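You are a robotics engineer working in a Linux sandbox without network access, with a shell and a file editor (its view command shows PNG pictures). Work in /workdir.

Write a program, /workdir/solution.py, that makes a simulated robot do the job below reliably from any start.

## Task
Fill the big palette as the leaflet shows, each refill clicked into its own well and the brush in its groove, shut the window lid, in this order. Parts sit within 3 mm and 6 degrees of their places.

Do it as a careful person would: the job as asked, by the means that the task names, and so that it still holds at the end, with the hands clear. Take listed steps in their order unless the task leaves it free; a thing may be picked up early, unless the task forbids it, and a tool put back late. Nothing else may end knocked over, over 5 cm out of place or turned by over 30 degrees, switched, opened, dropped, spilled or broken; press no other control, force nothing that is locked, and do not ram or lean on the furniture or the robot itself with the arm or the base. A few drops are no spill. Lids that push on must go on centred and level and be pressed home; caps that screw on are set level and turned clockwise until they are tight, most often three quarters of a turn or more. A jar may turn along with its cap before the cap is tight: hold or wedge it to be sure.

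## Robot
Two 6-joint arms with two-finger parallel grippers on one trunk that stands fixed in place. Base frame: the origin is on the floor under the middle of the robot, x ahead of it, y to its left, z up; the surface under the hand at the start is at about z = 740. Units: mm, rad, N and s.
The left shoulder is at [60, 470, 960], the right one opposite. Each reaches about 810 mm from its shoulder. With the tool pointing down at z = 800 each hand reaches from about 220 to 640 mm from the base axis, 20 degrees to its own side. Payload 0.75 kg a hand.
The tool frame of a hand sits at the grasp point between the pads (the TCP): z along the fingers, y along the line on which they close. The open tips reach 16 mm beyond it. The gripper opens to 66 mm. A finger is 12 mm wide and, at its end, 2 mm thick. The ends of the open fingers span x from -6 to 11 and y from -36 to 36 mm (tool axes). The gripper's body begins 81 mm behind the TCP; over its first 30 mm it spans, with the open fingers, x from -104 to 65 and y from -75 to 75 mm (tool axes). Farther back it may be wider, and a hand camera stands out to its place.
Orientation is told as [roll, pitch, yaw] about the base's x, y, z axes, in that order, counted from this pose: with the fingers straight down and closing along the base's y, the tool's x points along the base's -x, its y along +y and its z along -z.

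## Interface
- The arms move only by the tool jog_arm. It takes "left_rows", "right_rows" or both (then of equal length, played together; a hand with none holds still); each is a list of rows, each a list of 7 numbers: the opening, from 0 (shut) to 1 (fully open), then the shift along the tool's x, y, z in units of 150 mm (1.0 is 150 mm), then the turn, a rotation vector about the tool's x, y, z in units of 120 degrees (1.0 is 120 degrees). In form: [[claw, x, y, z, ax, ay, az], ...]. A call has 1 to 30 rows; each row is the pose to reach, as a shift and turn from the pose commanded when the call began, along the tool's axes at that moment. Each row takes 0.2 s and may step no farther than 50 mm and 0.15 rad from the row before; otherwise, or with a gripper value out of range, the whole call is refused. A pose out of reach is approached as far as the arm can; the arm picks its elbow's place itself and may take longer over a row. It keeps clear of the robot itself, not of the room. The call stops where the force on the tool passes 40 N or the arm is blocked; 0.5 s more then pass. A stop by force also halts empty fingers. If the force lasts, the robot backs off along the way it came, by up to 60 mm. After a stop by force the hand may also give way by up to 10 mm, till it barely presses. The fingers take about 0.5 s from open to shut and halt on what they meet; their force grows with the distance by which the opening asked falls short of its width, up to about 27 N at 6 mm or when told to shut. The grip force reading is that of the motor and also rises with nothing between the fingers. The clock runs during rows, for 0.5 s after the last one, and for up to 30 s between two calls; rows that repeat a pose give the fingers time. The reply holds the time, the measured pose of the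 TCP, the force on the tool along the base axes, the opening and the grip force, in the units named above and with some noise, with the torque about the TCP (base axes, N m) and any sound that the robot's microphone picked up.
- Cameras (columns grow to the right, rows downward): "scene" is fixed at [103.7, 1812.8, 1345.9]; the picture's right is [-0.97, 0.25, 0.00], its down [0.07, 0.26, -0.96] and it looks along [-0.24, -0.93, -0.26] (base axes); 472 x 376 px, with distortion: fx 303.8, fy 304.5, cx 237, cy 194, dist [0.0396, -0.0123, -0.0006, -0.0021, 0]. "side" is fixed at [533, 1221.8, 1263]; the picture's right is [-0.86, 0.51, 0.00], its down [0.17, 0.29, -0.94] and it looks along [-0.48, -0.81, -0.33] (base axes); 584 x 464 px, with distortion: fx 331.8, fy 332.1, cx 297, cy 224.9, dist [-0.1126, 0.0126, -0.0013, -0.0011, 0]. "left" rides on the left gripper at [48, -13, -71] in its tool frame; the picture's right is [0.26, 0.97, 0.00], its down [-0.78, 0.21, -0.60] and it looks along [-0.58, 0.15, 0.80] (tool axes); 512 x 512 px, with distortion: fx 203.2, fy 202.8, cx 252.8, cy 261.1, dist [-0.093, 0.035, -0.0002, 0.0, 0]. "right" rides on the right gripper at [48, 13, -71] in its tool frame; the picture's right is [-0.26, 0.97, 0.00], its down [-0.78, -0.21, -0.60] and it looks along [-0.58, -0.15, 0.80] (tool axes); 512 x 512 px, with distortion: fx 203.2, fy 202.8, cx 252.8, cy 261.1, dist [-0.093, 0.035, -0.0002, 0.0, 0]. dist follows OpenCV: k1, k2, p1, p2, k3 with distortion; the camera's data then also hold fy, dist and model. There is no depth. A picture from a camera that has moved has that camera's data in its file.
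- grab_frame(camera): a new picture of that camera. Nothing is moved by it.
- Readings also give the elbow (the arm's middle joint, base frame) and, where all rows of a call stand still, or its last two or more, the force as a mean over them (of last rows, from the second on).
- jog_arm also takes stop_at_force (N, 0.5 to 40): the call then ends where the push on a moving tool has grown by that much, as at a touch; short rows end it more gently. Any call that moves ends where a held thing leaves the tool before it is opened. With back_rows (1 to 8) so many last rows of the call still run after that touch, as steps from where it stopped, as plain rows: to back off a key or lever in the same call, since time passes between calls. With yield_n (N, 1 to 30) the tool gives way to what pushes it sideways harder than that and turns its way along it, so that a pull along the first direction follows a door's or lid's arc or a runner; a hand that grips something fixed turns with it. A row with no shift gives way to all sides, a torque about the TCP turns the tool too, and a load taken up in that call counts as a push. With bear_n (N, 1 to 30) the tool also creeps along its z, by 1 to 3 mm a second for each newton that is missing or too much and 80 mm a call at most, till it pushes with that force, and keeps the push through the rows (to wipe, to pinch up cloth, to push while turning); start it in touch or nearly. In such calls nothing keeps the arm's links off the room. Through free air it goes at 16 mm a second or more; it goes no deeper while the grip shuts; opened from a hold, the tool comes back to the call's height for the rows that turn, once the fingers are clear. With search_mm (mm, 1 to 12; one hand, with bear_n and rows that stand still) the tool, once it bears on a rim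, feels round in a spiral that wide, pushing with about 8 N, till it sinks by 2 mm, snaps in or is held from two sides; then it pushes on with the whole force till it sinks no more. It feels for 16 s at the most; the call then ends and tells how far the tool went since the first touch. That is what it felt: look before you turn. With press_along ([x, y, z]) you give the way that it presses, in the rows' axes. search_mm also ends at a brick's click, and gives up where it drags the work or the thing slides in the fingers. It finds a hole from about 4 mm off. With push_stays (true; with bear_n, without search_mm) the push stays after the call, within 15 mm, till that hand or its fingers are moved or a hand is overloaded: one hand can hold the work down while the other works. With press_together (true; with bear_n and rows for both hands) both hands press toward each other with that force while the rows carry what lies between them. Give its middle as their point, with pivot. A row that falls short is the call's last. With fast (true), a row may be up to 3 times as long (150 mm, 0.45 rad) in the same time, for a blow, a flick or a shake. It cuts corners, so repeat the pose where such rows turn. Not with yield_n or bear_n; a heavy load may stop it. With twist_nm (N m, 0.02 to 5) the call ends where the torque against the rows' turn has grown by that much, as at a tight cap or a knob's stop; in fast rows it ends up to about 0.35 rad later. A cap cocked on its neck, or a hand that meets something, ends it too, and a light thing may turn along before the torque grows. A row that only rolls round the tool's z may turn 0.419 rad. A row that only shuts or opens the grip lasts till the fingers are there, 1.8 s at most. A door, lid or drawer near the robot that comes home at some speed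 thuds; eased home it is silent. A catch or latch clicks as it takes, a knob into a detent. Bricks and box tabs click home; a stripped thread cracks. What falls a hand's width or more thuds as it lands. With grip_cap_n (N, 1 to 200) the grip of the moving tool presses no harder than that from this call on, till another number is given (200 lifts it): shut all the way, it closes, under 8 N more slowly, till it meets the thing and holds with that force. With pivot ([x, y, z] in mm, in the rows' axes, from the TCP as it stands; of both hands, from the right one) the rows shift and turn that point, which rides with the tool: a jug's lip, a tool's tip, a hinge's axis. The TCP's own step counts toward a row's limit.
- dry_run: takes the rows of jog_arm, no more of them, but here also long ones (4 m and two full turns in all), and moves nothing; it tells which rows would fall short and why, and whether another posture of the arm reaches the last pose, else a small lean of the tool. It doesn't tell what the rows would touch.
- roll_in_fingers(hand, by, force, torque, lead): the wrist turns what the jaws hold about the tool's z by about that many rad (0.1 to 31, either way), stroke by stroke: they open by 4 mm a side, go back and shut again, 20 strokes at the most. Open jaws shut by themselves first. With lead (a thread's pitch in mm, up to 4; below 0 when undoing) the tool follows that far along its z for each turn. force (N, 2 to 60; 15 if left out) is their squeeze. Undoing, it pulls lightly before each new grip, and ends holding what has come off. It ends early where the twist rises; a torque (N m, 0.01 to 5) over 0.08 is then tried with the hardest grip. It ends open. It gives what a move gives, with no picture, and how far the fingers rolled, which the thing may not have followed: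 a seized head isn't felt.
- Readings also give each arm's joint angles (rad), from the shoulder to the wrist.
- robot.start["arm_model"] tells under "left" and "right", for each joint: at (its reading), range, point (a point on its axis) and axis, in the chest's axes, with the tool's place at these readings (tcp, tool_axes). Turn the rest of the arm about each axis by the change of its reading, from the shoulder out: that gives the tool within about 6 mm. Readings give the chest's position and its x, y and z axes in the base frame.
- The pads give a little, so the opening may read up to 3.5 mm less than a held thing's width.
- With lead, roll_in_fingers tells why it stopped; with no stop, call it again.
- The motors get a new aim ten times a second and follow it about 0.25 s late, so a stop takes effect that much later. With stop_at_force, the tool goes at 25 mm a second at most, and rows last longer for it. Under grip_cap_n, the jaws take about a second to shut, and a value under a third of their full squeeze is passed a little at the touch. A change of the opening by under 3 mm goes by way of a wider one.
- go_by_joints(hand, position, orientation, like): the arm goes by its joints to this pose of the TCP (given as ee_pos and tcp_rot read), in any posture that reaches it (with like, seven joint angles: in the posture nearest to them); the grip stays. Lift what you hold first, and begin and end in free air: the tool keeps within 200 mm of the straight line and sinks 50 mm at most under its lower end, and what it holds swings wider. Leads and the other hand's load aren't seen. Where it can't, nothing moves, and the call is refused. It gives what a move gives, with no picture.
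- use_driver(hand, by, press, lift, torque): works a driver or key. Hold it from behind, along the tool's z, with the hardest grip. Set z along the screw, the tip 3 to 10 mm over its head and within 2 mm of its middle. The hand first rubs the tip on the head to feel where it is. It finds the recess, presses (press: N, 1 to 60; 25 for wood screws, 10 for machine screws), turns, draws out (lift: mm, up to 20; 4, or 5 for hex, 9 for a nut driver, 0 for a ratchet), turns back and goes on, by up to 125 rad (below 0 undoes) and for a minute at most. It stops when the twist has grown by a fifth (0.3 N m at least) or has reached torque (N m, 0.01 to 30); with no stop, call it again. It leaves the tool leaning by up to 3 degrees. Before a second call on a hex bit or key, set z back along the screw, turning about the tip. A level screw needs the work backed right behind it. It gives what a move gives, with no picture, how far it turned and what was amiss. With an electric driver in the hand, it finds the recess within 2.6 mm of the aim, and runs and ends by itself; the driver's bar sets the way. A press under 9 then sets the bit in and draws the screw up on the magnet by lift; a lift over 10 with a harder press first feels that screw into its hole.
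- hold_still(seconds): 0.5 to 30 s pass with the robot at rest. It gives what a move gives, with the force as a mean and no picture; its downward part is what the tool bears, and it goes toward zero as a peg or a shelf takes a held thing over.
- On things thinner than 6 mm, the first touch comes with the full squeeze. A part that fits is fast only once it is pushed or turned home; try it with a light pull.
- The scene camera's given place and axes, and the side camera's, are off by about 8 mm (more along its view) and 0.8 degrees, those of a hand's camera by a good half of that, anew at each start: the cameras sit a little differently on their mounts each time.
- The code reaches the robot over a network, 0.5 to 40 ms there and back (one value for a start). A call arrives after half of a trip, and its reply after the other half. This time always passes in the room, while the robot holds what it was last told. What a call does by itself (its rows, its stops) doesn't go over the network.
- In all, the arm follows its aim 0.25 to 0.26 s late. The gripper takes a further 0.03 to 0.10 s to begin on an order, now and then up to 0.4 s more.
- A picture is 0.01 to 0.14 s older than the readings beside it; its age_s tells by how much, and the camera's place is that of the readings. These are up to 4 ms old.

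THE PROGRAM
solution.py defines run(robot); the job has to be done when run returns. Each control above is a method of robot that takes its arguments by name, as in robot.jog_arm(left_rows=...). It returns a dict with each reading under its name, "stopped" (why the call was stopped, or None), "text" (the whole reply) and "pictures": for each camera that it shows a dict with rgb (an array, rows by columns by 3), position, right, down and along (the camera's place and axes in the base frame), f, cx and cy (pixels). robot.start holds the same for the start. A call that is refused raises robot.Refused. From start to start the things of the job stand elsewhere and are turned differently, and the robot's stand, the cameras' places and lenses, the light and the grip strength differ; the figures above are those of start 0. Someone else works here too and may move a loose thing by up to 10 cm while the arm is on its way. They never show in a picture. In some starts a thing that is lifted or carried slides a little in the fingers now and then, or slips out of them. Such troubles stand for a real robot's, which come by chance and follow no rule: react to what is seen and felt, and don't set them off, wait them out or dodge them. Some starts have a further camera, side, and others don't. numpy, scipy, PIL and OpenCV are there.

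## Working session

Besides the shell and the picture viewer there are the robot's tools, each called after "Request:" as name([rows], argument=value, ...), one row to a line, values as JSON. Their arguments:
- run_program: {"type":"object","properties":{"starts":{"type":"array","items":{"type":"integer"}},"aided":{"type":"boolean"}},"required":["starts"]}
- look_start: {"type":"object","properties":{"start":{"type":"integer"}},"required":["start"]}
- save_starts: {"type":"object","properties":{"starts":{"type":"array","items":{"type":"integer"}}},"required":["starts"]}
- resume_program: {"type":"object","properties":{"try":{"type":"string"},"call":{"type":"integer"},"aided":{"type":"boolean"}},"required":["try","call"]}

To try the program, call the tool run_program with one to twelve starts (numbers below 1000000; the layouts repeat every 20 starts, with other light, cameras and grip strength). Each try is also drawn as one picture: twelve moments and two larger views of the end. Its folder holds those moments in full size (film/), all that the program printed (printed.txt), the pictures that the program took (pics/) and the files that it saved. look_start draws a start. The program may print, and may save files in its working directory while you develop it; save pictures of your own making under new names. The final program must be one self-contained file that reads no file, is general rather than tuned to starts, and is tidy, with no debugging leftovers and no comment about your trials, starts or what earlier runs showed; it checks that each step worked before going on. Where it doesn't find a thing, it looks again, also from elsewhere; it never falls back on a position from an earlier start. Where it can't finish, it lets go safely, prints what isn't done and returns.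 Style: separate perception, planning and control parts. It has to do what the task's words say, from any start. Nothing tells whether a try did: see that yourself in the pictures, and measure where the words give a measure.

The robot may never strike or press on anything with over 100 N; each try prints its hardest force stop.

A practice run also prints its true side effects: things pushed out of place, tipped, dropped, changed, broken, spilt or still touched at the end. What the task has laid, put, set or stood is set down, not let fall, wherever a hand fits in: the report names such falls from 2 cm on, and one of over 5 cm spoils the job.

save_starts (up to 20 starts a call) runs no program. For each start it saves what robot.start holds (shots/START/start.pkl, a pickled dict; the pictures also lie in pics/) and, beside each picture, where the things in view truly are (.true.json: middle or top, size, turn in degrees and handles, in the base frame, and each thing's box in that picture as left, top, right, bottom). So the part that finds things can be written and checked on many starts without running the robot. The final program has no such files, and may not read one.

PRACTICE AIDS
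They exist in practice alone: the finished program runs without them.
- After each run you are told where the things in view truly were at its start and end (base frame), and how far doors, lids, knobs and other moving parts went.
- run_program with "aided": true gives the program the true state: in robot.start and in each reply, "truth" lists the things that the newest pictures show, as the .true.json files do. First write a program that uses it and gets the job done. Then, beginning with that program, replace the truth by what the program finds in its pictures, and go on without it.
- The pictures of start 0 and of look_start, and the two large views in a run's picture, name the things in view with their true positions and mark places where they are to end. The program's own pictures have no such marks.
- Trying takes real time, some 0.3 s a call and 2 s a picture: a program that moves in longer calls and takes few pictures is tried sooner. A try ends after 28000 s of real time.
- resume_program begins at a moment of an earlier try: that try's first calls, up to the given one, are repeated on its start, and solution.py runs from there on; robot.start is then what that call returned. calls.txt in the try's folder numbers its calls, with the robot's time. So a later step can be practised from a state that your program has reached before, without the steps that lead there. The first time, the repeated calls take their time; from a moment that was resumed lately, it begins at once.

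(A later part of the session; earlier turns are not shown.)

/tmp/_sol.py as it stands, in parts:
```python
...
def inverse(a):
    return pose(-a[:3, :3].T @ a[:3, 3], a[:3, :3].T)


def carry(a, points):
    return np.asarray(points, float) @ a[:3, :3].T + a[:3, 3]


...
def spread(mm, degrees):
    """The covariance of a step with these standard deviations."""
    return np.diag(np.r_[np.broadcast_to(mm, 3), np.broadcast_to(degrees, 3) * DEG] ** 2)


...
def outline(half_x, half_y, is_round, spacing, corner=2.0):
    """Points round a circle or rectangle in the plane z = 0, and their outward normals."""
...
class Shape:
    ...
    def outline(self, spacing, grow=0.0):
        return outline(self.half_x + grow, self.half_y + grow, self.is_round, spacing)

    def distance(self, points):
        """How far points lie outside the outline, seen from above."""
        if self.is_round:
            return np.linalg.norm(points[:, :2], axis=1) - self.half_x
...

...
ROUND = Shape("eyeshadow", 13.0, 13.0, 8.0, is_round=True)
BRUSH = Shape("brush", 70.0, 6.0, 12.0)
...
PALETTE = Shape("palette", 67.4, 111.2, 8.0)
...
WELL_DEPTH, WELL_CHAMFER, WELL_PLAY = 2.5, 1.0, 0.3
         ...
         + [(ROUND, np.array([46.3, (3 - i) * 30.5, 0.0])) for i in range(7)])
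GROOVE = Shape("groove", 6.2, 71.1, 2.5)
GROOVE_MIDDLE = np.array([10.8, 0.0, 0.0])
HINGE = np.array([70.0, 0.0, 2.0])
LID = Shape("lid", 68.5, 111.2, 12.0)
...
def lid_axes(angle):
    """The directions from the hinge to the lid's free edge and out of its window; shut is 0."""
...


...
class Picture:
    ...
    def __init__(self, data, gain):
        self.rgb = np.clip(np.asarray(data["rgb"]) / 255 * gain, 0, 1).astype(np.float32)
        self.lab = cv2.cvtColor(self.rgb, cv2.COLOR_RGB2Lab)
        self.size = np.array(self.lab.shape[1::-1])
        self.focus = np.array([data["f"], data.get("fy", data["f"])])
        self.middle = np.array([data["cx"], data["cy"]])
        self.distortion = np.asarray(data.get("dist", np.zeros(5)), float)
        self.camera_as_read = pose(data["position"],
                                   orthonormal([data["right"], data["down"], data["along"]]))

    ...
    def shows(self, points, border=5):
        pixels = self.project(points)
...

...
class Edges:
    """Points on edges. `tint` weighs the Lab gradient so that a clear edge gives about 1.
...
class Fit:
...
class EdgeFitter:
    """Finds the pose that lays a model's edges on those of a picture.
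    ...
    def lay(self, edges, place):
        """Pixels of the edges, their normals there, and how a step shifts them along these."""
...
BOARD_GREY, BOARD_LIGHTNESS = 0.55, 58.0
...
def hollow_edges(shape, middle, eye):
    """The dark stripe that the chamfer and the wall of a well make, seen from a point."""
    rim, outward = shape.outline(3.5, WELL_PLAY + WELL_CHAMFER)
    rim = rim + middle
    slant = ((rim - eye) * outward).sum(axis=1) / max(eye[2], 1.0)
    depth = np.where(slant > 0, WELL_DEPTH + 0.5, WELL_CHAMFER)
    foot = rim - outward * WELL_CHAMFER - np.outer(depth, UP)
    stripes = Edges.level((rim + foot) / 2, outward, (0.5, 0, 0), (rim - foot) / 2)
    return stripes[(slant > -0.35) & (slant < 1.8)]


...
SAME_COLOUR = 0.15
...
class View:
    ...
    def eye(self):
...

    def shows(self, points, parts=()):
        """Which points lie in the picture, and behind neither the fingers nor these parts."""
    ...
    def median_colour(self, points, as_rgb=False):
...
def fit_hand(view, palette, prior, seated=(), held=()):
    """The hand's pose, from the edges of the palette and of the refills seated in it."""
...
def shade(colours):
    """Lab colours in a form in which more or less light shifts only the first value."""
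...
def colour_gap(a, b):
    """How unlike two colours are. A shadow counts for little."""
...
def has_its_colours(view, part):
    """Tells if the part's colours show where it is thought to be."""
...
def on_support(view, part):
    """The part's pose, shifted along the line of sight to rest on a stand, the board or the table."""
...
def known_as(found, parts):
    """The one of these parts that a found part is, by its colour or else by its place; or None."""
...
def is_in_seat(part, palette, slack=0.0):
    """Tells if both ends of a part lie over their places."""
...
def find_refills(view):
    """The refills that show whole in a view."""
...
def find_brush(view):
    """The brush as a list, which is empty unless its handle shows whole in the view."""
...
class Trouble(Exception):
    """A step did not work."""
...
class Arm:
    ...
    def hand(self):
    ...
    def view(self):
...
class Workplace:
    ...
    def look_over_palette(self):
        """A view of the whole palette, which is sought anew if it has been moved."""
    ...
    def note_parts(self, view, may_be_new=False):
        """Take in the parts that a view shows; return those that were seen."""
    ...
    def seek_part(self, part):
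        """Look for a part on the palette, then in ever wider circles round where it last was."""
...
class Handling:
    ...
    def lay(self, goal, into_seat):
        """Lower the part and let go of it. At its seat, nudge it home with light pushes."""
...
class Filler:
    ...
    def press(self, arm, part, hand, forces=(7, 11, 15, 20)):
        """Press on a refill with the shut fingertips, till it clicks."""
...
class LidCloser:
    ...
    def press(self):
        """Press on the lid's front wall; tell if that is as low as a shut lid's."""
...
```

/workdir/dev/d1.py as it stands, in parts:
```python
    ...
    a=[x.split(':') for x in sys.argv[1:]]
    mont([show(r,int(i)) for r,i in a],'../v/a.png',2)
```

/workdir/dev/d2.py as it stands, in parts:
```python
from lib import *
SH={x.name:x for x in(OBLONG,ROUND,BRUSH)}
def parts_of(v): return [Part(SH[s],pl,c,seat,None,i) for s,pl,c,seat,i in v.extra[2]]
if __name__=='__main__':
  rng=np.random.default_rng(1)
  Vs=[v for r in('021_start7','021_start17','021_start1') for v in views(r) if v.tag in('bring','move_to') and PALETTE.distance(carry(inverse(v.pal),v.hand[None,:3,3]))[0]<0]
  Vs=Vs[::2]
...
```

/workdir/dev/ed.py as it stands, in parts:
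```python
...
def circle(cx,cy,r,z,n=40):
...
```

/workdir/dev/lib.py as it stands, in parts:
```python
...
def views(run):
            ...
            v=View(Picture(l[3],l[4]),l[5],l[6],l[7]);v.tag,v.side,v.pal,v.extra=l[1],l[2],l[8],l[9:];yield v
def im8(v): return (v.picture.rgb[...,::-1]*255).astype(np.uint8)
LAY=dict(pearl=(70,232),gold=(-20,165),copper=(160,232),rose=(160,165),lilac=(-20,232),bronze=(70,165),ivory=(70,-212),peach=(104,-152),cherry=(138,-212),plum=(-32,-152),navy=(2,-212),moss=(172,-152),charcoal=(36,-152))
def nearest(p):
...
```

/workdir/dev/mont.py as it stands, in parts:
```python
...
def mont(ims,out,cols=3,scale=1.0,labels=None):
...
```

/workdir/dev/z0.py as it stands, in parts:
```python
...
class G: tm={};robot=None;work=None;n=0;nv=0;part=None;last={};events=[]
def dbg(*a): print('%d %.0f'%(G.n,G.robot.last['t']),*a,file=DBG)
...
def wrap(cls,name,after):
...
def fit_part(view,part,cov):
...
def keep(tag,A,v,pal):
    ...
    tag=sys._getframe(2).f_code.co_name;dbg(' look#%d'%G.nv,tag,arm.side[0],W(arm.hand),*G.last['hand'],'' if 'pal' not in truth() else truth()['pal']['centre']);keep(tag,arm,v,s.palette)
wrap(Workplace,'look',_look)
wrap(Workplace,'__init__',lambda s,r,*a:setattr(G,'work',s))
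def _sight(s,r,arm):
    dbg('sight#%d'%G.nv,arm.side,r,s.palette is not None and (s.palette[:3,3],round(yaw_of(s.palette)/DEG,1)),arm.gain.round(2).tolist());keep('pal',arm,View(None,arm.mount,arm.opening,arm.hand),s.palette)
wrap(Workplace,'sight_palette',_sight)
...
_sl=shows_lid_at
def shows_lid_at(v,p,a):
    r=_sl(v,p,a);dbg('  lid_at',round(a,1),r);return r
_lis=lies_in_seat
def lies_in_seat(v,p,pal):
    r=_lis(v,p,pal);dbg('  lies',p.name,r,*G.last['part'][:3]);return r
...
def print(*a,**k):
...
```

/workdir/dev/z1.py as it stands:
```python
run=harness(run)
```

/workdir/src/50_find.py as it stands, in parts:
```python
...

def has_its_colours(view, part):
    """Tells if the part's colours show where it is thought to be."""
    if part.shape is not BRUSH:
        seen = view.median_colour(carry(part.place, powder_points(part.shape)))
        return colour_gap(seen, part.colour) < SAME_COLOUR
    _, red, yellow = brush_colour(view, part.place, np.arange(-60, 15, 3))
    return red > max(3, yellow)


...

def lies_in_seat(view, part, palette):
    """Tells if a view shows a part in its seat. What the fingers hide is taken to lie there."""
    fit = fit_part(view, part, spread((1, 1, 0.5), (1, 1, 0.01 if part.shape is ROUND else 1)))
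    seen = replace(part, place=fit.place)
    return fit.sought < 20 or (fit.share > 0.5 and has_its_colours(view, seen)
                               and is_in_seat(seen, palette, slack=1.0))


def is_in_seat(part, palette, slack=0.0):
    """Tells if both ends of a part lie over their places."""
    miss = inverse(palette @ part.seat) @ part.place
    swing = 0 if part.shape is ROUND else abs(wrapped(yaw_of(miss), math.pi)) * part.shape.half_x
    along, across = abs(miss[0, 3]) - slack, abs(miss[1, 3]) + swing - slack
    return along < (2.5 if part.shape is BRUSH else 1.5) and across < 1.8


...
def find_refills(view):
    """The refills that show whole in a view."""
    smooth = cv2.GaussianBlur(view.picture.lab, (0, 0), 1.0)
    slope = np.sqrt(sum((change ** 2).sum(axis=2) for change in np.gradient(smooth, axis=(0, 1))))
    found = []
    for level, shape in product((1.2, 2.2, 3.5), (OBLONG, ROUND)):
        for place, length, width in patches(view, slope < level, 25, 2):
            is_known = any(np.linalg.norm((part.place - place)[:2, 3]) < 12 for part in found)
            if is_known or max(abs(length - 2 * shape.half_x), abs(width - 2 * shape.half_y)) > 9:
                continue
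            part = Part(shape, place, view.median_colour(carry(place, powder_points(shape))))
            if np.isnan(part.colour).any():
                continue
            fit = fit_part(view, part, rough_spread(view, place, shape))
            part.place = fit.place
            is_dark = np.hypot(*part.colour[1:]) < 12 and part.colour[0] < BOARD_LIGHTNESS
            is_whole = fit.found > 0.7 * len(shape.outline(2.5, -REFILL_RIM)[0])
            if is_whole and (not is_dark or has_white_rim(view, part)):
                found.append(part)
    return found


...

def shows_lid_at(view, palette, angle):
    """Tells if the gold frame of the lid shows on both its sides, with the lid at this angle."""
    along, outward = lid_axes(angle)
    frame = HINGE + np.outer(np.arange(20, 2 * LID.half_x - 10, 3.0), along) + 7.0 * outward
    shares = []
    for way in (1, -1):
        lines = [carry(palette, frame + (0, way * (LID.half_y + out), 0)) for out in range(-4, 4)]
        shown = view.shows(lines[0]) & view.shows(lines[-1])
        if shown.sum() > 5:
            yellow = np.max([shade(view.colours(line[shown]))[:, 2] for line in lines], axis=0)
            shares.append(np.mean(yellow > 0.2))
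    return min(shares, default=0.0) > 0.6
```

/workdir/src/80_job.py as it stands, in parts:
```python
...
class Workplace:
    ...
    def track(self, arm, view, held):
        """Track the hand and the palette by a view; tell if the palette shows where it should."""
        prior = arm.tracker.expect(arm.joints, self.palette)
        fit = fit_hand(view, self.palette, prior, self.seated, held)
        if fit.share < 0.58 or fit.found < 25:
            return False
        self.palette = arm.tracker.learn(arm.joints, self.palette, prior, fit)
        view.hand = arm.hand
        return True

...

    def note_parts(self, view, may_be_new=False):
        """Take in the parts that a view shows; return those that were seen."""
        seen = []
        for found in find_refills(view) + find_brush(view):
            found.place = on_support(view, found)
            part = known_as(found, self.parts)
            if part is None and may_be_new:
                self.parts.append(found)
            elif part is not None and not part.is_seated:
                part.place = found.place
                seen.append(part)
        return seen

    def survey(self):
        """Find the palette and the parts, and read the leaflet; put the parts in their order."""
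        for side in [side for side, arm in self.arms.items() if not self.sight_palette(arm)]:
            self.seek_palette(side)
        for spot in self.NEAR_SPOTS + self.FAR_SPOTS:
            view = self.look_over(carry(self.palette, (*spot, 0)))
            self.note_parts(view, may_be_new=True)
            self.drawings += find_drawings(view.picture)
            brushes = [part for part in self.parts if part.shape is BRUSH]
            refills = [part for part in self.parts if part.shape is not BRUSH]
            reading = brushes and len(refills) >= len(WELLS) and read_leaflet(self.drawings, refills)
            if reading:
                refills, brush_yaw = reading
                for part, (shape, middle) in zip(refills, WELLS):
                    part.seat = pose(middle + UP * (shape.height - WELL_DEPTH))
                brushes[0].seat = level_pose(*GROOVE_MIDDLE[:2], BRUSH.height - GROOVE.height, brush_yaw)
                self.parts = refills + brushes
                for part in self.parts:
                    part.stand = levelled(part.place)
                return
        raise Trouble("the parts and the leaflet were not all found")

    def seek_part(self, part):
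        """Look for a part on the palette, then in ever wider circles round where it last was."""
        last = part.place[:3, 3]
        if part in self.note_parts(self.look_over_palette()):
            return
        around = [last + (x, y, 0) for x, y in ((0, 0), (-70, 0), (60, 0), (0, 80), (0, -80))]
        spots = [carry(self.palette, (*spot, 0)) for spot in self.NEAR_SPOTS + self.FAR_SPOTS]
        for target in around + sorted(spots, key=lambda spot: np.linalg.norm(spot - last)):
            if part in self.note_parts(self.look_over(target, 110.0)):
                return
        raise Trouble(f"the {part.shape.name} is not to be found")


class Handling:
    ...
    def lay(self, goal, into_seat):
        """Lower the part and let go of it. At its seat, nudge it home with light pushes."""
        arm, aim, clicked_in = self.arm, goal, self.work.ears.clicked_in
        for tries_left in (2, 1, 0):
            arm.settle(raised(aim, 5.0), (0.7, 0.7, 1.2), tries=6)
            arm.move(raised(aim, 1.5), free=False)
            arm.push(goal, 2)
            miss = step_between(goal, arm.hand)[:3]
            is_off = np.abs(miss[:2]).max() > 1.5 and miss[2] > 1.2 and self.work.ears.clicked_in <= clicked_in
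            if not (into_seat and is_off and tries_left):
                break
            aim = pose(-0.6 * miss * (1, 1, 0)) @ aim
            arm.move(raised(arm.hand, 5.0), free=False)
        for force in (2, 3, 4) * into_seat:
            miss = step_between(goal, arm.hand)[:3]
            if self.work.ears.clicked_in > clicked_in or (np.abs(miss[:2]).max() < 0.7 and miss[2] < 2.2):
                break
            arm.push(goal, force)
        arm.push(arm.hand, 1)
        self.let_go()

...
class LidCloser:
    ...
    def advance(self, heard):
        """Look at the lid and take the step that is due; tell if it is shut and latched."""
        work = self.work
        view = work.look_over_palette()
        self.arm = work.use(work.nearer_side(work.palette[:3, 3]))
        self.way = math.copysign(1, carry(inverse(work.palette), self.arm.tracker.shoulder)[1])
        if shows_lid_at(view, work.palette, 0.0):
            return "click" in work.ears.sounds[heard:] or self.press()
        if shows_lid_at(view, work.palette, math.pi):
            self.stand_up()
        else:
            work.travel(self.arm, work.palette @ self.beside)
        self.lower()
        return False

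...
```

```bash
cd /workdir/dev && sed -i 's/^from lib import \*/from lib import *\nimport _sol/' d2.py && python d2.py
```

```text
1 good [0.68 0.71 0.82] bad [0.17 0.53 0.72] y only [0.32 0.54 0.73]
1.6 good [0.68 0.71 0.82] bad [0.19 0.35 0.46] y only [0.39 0.58 0.6 ]
2.5 good [0.69 0.71 0.82] bad [0.17 0.44 0.87] y only [0.32 0.54 0.61]
```

```bash
cd /workdir/dev && cat > d3.py <<'E'
from d2 import *
import _sol
REC={}
class EF(EdgeFitter):
    def match(s,edges,place,reach):
        r=EdgeFitter.match(s,edges,place,reach);REC['x']=(s,edges,place);return r
_sol.EdgeFitter=EF
def vis(v,s=1.5):
    P=parts_of(v);names=list(LAY)+['brush'];held=[P[names.index(v.extra[1])]] if v.extra[1] else []
    seated=[replace(p,place=v.pal@p.seat) for p in P if p.is_seated]
    f=fit_hand(v,v.pal,Fit(v.hand,spread(1,0.4)),seated,held)
    ef,edges,place=REC['x'];off,w,_=EdgeFitter.match(ef,edges,f.place,2.5);px,nr,_,_=ef.lay(edges,f.place)
    im=cv2.resize(gam(im8(v),0.7),None,fx=s,fy=s,interpolation=cv2.INTER_CUBIC)
    for p,n,o,ww in zip(px,nr,off,w):
        a=(p+.5)*s-.5;col=(255,0,0) if ww<0.25 else (0,255,0) if abs(o)<0.8 else (0,0,255)
        cv2.circle(im,tuple((a*16).astype(int)),18,col,-1,cv2.LINE_AA,4)
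        if ww>0.25: cv2.line(im,tuple((a*16).astype(int)),tuple(((a+n*o*s*4)*16).astype(int)),col,1,cv2.LINE_AA,4)
    cv2.putText(im,'%d/%d'%(f.found,f.sought),(5,20),0,.7,(0,255,255),2)
    return im
if __name__=='__main__':
    out=[]
    for r,sd in(('021_start7','left'),('021_start17','left')):
        V=[v for v in views(r) if v.tag=='bring' and v.side==sd and PALETTE.distance(carry(inverse(v.pal),v.hand[None,:3,3]))[0]<0];out.append(vis(V[0]))
    mont(out,'../v/a.png',2)
E
python d3.py
```

```text
(no output)
```

View /workdir/v/a.png

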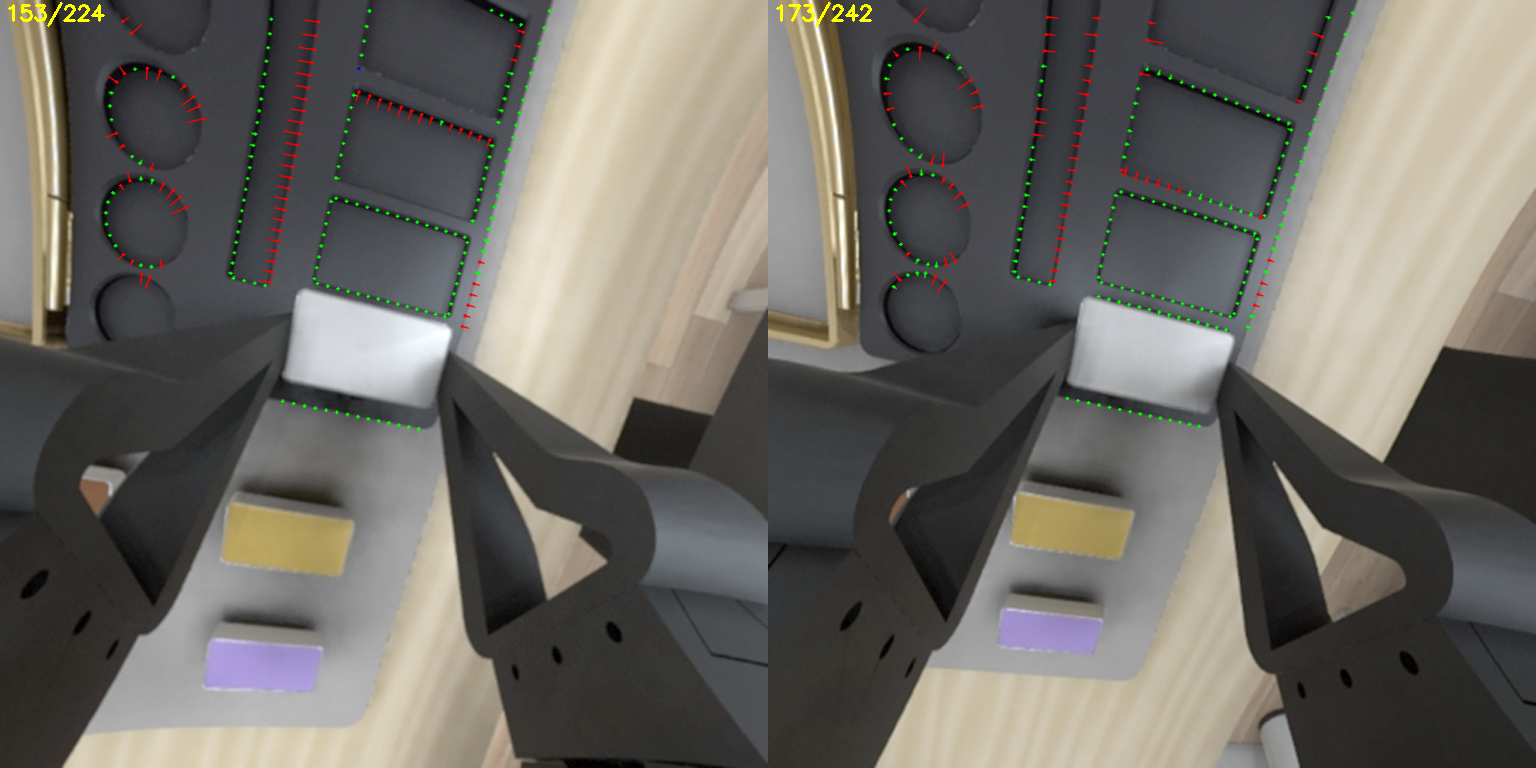

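```bash
cd /workdir/dev && cat > d4.py <<'E'
from d3 import *
import _sol,collections
Vs=[v for r in('021_start7','021_start17','021_start1','021_start5','021_start0') for v in views(r) if v.tag in('bring','move_to') and PALETTE.distance(carry(inverse(v.pal),v.hand[None,:3,3]))[0]<0][::2]
def stats():
    D=collections.defaultdict(list);sh=[]
    for v in Vs:
        P=parts_of(v);names=list(LAY)+['brush'];held=[P[names.index(v.extra[1])]]
        seated=[replace(p,place=v.pal@p.seat) for p in P if p.is_seated]
        f=fit_hand(v,v.pal,Fit(v.hand,spread(1,0.4)),seated,held);sh.append(f.share)
        ef,edges,place=REC['x'];off,w,_=EdgeFitter.match(ef,edges,f.place,3.5);px,nr,_,_=ef.lay(edges,f.place)
        e2=Edges(edges.points+0.1*edges.outward,*list(vars(edges).values())[1:]);sc=((ef.lay(e2,f.place)[0]-px)*nr).sum(1)/0.1
        W=carry(inverse(v.pal),edges.points);eye=(f.place@v.mount)[:3,3];sl=((edges.points-eye)*edges.outward).sum(1)/eye[2]
        for p,o,ww,s,b,l in zip(W,off,w,sc,edges.band,sl):
            if ww>0.25 and s>1.2:
                k=('groove' if abs(p[0]-10.8)<9 else 'obl' if p[0]<0 else 'rnd') if np.abs(b).any() else ('outline' if p[2]<1 else 'refill')
                D[k,round(l*4)/4].append(o/s)
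    print('share',np.percentile(sh,(0,10,50)))
    for k in('obl','rnd','groove','outline','refill'):
        print(k,' '.join('%.2f:%+.2f(%d)'%(l,np.median(D[kk,l]),len(D[kk,l])) for kk,l in sorted(D) if kk==k and len(D[kk,l])>40))
if __name__=='__main__': stats()
E
python d4.py
```

```text
share [0.68 0.75 0.82]
obl -0.25:-0.26(182) 0.00:-0.09(472) 0.25:-0.09(512) 0.50:+0.05(282) 0.75:-0.63(98) 1.00:-0.01(43)
rnd -0.25:-0.55(515) 0.00:-0.35(501) 0.25:-0.10(399) 0.50:-0.01(483) 0.75:-0.15(413) 1.00:+0.03(80)
groove -0.25:-0.59(612) 0.00:-0.12(88) 0.25:-0.03(518) 0.50:-0.04(766) 0.75:-0.41(97)
outline -0.25:-0.02(62) 0.00:-0.01(185) 0.25:+0.00(473) 0.50:+0.08(1182) 0.75:-0.05(194) 1.00:-0.08(55) 1.25:+0.50(58)
refill -1.00:-0.22(68) -0.75:-0.14(848) -0.50:-0.09(400) -0.25:-0.03(1120) 0.00:-0.02(2073) 0.25:-0.04(1783) 0.50:-0.01(576) 0.75:-0.08(361) 1.00:-0.11(400) 1.25:-0.07(154)
```

```bash
cd /workdir && cat > dev/ed2.py <<'E'
def sub(f,a,b):
    f='/workdir/'+f if '/' in f else __import__('glob').glob(f'/workdir/src/{f}*')[0]
    s=open(f).read();assert s.count(a)==1,(f,a,s.count(a));open(f,'w').write(s.replace(a,b))
def between(f,a,b,new):
    f='/workdir/'+f if '/' in f else __import__('glob').glob(f'/workdir/src/{f}*')[0]
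    s=open(f).read();i=s.index(a);j=s.index(b,i) if b else len(s);open(f,'w').write(s[:i]+new+s[j:])
E
cd dev; python - <<'E'
from ed2 import *
sub('30','''        self.rgb = np.clip(np.asarray(data["rgb"]) / 255 * gain, 0, 1).astype(np.float32)
        self.lab = cv2.cvtColor(self.rgb, cv2.COLOR_RGB2Lab)
''','''        self.rgb = (np.asarray(data["rgb"]) / 255 * gain).astype(np.float32)
        excess, black = np.maximum(self.rgb.max(axis=2, keepdims=True), 1), np.float32([16, 0, 0])
        self.lab = (cv2.cvtColor(self.rgb / excess, cv2.COLOR_RGB2Lab) + black) * excess ** 0.75 - black
''')
sub('30','''    depth = np.where(slant > 0, WELL_DEPTH + 0.5, WELL_CHAMFER)
''','''    depth = np.where(slant > 0, WELL_DEPTH + 0.5, WELL_CHAMFER)
    rim = rim - outward * np.interp(slant, (-0.25, 0.25), (0.6, 0.05))[:, None]
''')
sub('20','Shape("groove", 6.2, 71.1, 2.5)','Shape("groove", 6.2, 71.1, 4.0)')
sub('dev/lib.py',"(v.picture.rgb[...,::-1]*255)","(np.clip(v.picture.rgb[...,::-1],0,1)*255)")
E
python d4.py; python c4.py | tail -12; cat c4.py
```

```text
share [0.73 0.79 0.88]
obl -0.25:+0.15(196) 0.00:+0.13(455) 0.25:-0.05(514) 0.50:+0.22(282) 0.75:-0.49(98) 1.00:-0.04(43)
rnd -0.25:-0.09(531) 0.00:-0.07(485) 0.25:-0.00(399) 0.50:+0.07(485) 0.75:-0.13(416) 1.00:+0.03(81)
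groove -0.25:-0.03(607) 0.00:+0.06(90) 0.25:+0.08(518) 0.50:-0.00(769) 0.75:-0.34(97)
outline -0.25:-0.03(62) 0.00:-0.02(185) 0.25:-0.01(530) 0.50:+0.08(1123) 0.75:-0.04(194) 1.00:-0.04(55) 1.25:+0.44(57)
refill -1.00:-0.19(67) -0.75:-0.15(850) -0.50:-0.07(401) -0.25:-0.02(1120) 0.00:-0.01(2074) 0.25:-0.04(1784) 0.50:-0.01(575) 0.75:-0.07(361) 1.00:-0.12(401) 1.25:-0.10(154)
from lib import *
for run in sys.argv[1:]:
    V=list(views(run));P={}
    for v in V:
        if v.tag in('side','look_over'):
            for p in find_refills(v):
                k,d=nearest((inverse(v.pal)@p.place)[:3,3]);p.name=k;P.setdefault(k,p)
                if np.linalg.norm(d)>15: print('FALSE',k,d)
    P=[P[k] for k in LAY];real=shade([p.colour for p in P])
    for i,v in enumerate(V):
        if v.tag not in('side','look_over'): continue
        D=list(find_drawings(v.picture));c=[]
        for d in D:
            drawn=d.shades-d.shades.mean(0);drawn=drawn*real.std(0)/(drawn.std(0)+1e-3)+real.mean(0)
            g=np.linalg.norm(drawn-real,axis=1);c.append((round((g+d.unevenness).max(),2),round(g.max(),2),list(LAY)[g.argmax()]))
        r=read_leaflet(D,P);print(run,i,len(D),r and [p.name for p in r[0]]==list(LAY),[tuple(map(str,x)) for x in sorted(c)[:3]])
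```

```bash
cd /workdir/dev && python - <<'E'
from ed2 import *
between('50','def lies_in_seat','def is_in_seat','''def lies_in_seat(view, part, palette):
    """Tells if a view still shows a seated part. What the fingers hide is taken to lie there."""
    fit = fit_part(view, part, spread((1, 1, 0.5), (1, 1, 0.01 if part.shape is ROUND else 1)))
    seen = replace(part, place=fit.place)
    return fit.sought < 20 or (fit.share > 0.3 and has_its_colours(view, seen, 2 * SAME_COLOUR)
                               and is_in_seat(seen, palette, slack=1.0))


''')
sub('50','def has_its_colours(view, part):','def has_its_colours(view, part, largest_gap=1.3 * SAME_COLOUR):')
sub('50','return colour_gap(seen, part.colour) < SAME_COLOUR','return colour_gap(seen, part.colour) < largest_gap')
sub('50','''    along, across = abs(miss[0, 3]) - slack, abs(miss[1, 3]) + swing - slack
    return along < (2.5 if part.shape is BRUSH else 1.5) and across < 1.8
''','''    return max(abs(miss[0, 3]), abs(miss[1, 3]) + swing) < 1.8 + slack
''')
sub('50','''            is_dark = np.hypot(*part.colour[1:]) < 12 and part.colour[0] < BOARD_LIGHTNESS
''','''            around = view.median_colour(carry(part.place, shape.outline(4.0, 4.0)[0]))
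            is_dark = np.hypot(*part.colour[1:]) < 12 and part.colour[0] < max(BOARD_LIGHTNESS, around[0] + 12)
''')
between('50','def shows_lid_at',None,'''def shows_lid_at(view, palette, angle):
    """Tells if the sides of the lid's frame show, gold or glaring, with the lid at this angle."""
    along, outward = lid_axes(angle)
    frame = HINGE + np.outer(np.arange(20, 2 * LID.half_x - 10, 3.0), along) + 7.0 * outward
    shares = []
    for way in (1, -1):
        lines = [carry(palette, frame + (0, way * (LID.half_y + out), 0)) for out in range(-4, 4)]
        shown = view.shows(lines[0]) & view.shows(lines[-1])
        if shown.sum() > 5:
            colours = np.array([view.colours(line[shown]) for line in lines])
            shares.append(((shade(colours)[..., 2] > 0.2) | (colours[..., 0] > 100)).any(axis=0).mean())
    return sum(shares) > 0.55 * len(shares)
''')
sub('80','if fit.share < 0.58 or fit.found < 25:','if fit.share < 0.52 or fit.found < 25:')
between('80','    def note_parts','    def survey','''    def note_parts(self, view, may_be_new=False):
        """Take in the loose parts that a view shows; return those that were seen."""
        sightings = {}
        for found in find_refills(view) + find_brush(view):
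            found.place = on_support(view, found)
            part = known_as(found, self.parts)
            if part is None and may_be_new:
                self.parts.append(found)
            elif part is not None and not part.is_seated:
                sightings.setdefault(part, []).append(found.place)
        for part, places in sightings.items():
            part.place = min(places, key=lambda place: np.linalg.norm((place - part.place)[:3, 3]))
        return list(sightings)

''')
between('80','    def seek_part','        around =','''    def seek_part(self, part):
        """Look for a part in ever wider circles round where it last was."""
        last = part.place[:3, 3]
        seen = self.note_parts(self.look_over_palette())
        if part in seen and np.linalg.norm(part.place[:3, 3] - last) < 20:
            return
''')
sub('80','''        if shows_lid_at(view, work.palette, 0.0):
            return "click" in work.ears.sounds[heard:] or self.press()
''','''        signs = ("click" in work.ears.sounds[heard:], shows_lid_at(view, work.palette, 0.0))
        if all(signs) or (any(signs) and self.press()):
            return True
        if any(signs):
            raise Trouble("the lid does not lie flat")
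''')
sub('80','''            is_off = np.abs(miss[:2]).max() > 1.5 and miss[2] > 1.2 and self.work.ears.clicked_in <= clicked_in
            if not (into_seat and is_off and tries_left):
                break
''','''            is_off = np.abs(miss[:2]).max() > 1.4 and (miss[2] > 1.2 or self.part.shape is BRUSH)
            if self.work.ears.clicked_in > clicked_in or not (into_seat and is_off and tries_left):
                break
''')
sub('dev/z0.py','''wrap(Workplace,'look',_look)''','''wrap(Workplace,'look',_look)
def _track(s,r,arm,view,held):
    if not r and G.last['hand'][1]>80: dbg(' untracked#%d'%G.nv,*G.last['hand']);keep('lost',arm,view,s.palette)
wrap(Workplace,'track',_track)''')
E
cat > d5.py <<'E'
from d2 import *
for r in (0,1,5,7,8,17):
    V=list(views(f'021_start{r}'));out=[]
    for i,v in enumerate(V):
        if v.tag!='look_over' or abs(carry(inverse(v.pal),v.hand[:3,3])[1])>30: continue
        P=parts_of(v);bad=[]
        for n,p in zip(list(LAY)+['brush'],P):
            if p.seat is None: continue
            p.place=v.pal@p.seat
            if n=='brush': p.place[2,3]=8
            ok=lies_in_seat(v,p,v.pal)
            if ok!=p.is_seated: bad.append(n+('+' if ok else '-'))
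        F=[(nearest(carry(inverse(v.pal),f.place[:3,3]))[0],carry(inverse(v.pal),f.place[:3,3]).round(),f.colour.round()) for f in find_refills(v)] if r==8 else []
        out.append((i,int(v.hand[2,3]),'S'*int(shows_lid_at(v,v.pal,0))+'O'*int(shows_lid_at(v,v.pal,math.pi)),*bad,*[f for f in F if abs(f[1][1])<110]))
    print(r,out)
E
python d5.py; python c4.py 021_start{0,1,5,7,8,17} | grep -v ' 0 None' | cut -c1-100 | head -30
```

```text
0 [(46, 108, 'O'), (50, 109, 'O'), (54, 109, 'O'), (58, 108, 'O'), (59, 109, 'O'), (62, 180, 'S'), (64, 182, 'S', 'ivory-'), (66, 180, 'S'), (68, 181, 'S')]
1 [(45, 107, 'O'), (49, 110, 'O'), (50, 109, 'O'), (53, 181, 'S'), (55, 179, 'S'), (57, 181, 'S'), (59, 179, 'S')]
5 [(45, 109, 'O'), (52, 108, 'O'), (56, 108, 'O')]
7 [(52, 109, 'O'), (56, 110, 'O'), (57, 110, 'O'), (60, 180, 'S'), (62, 183, 'S'), (64, 182, 'S'), (66, 183, 'S')]
8 [(7, 110, 'O', 'pearl+'), (9, 109, 'O', 'pearl+'), (11, 110, 'O', 'pearl+', 'ivory+'), (13, 109, 'O', 'pearl+'), (15, 109, 'O', 'pearl+', 'charcoal+'), (17, 109, 'O', 'pearl+')]
17 [(55, 108, 'O'), (62, 110, 'O'), (66, 110, 'O'), (67, 109, 'O'), (70, 181, 'S'), (72, 181, 'S'), (74, 181, 'S'), (76, 181, 'S')]
FALSE gold [-16.19 -76.49  -6.54]
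FALSE gold [ -16.04 -112.87   -1.74]
FALSE gold [ -16.12 -147.64   -2.73]
FALSE plum [ -3.9  134.7   -1.19]
FALSE plum [ -3.81 100.19  -0.85]
FALSE plum [-4.18 63.7  -4.23]
FALSE bronze [-20.9  -70.2   -9.06]
FALSE bronze [ -21.82 -102.72   -6.35]
FALSE bronze [ -22.49 -134.19   -4.84]
FALSE charcoal [ 10.53 151.83  -2.33]
FALSE charcoal [ 10.52 121.2   -2.13]
FALSE charcoal [11.64 89.3  -5.05]
FALSE gold [-16.23 -76.5   -6.36]
FALSE gold [ -16.06 -112.89   -1.47]
FALSE gold [ -16.15 -147.66   -2.58]
FALSE plum [ -3.92 134.69  -0.95]
FALSE plum [ -3.86 100.15  -0.77]
FALSE plum [-4.21 63.75 -4.05]
FALSE bronze [-20.91 -70.15  -9.15]
FALSE bronze [ -21.93 -102.72   -6.37]
FALSE bronze [ -22.39 -134.19   -5.14]
FALSE charcoal [ 10.45 151.87  -2.04]
FALSE charcoal [ 10.35 121.2   -1.78]
FALSE charcoal [11.58 89.31 -5.25]
FALSE charcoal [13.16 55.91 -8.55]
FALSE gold [-16.11 -76.53  -6.19]
FALSE gold [ -15.98 -112.94   -1.54]
FALSE gold [ -16.06 -147.71   -2.5 ]
FALSE plum [ -3.87 134.62  -1.02]
FALSE plum [ -3.83 100.07  -0.82]
```

```bash
cd /workdir && sed -i "s/    V=list(views(run));P={}/    V=[v for v in views(run) if v.extra[1] is None];P={}/" dev/c4.py && cd dev && python c4.py 021_start{0,1,5,7,8,17} | grep -v ' 0 None' | cut -c1-90 | head -20; cd ..; cat src/*.py dev/z0.py dev/z1.py > solution.py
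```

```text
021_start0 3 8 None [('1.2', '1.16', 'pearl'), ('1.23', '1.2', 'cherry'), ('1.35', '1.34',
021_start0 4 8 None [('1.18', '1.09', 'cherry'), ('1.21', '1.14', 'cherry'), ('1.29', '1.1
021_start0 5 26 True [('0.16', '0.13', 'cherry'), ('0.16', '0.13', 'peach'), ('0.17', '0.1
021_start0 6 5 None [('1.4', '1.26', 'gold'), ('1.5', '1.47', 'moss'), ('1.54', '1.52', 'm
021_start1 2 25 None [('1.19', '1.18', 'peach'), ('1.28', '1.15', 'moss'), ('1.29', '1.27'
021_start1 3 9 None [('1.28', '1.24', 'navy'), ('1.3', '1.28', 'charcoal'), ('1.35', '1.34
021_start1 4 26 True [('0.15', '0.12', 'cherry'), ('0.16', '0.13', 'cherry'), ('0.16', '0.
021_start1 5 4 None [('1.27', '1.26', 'peach'), ('1.46', '1.39', 'navy'), ('1.6', '1.59', 
FALSE moss [92.35 -7.27 -0.04]
021_start5 2 15 None [('1.15', '1.13', 'lilac'), ('1.25', '1.21', 'rose'), ('1.38', '1.33'
021_start5 3 3 None [('1.43', '1.35', 'moss'), ('1.51', '1.5', 'navy'), ('1.62', '1.42', '
021_start5 4 22 True [('0.17', '0.13', 'cherry'), ('0.17', '0.14', 'cherry'), ('0.18', '0.
021_start5 5 1 None [('1.57', '1.5', 'cherry')]
021_start7 3 22 True [('0.18', '0.13', 'cherry'), ('0.18', '0.13', 'copper'), ('0.19', '0.
021_start7 4 6 None [('1.35', '1.3', 'peach'), ('1.54', '1.5', 'cherry'), ('1.67', '1.59',
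021_start7 5 28 True [('0.18', '0.13', 'cherry'), ('0.19', '0.14', 'cherry'), ('0.19', '0.
021_start7 6 13 None [('1.2', '1.13', 'lilac'), ('1.22', '1.21', 'cherry'), ('1.24', '1.15
021_start8 2 29 True [('0.2', '0.15', 'peach'), ('0.2', '0.15', 'peach'), ('0.2', '0.15', 
021_start8 3 19 True [('0.2', '0.16', 'peach'), ('0.2', '0.16', 'peach'), ('0.21', '0.17',
021_start8 4 25 True [('0.18', '0.14', 'plum'), ('0.19', '0.13', 'peach'), ('0.2', '0.14',
```

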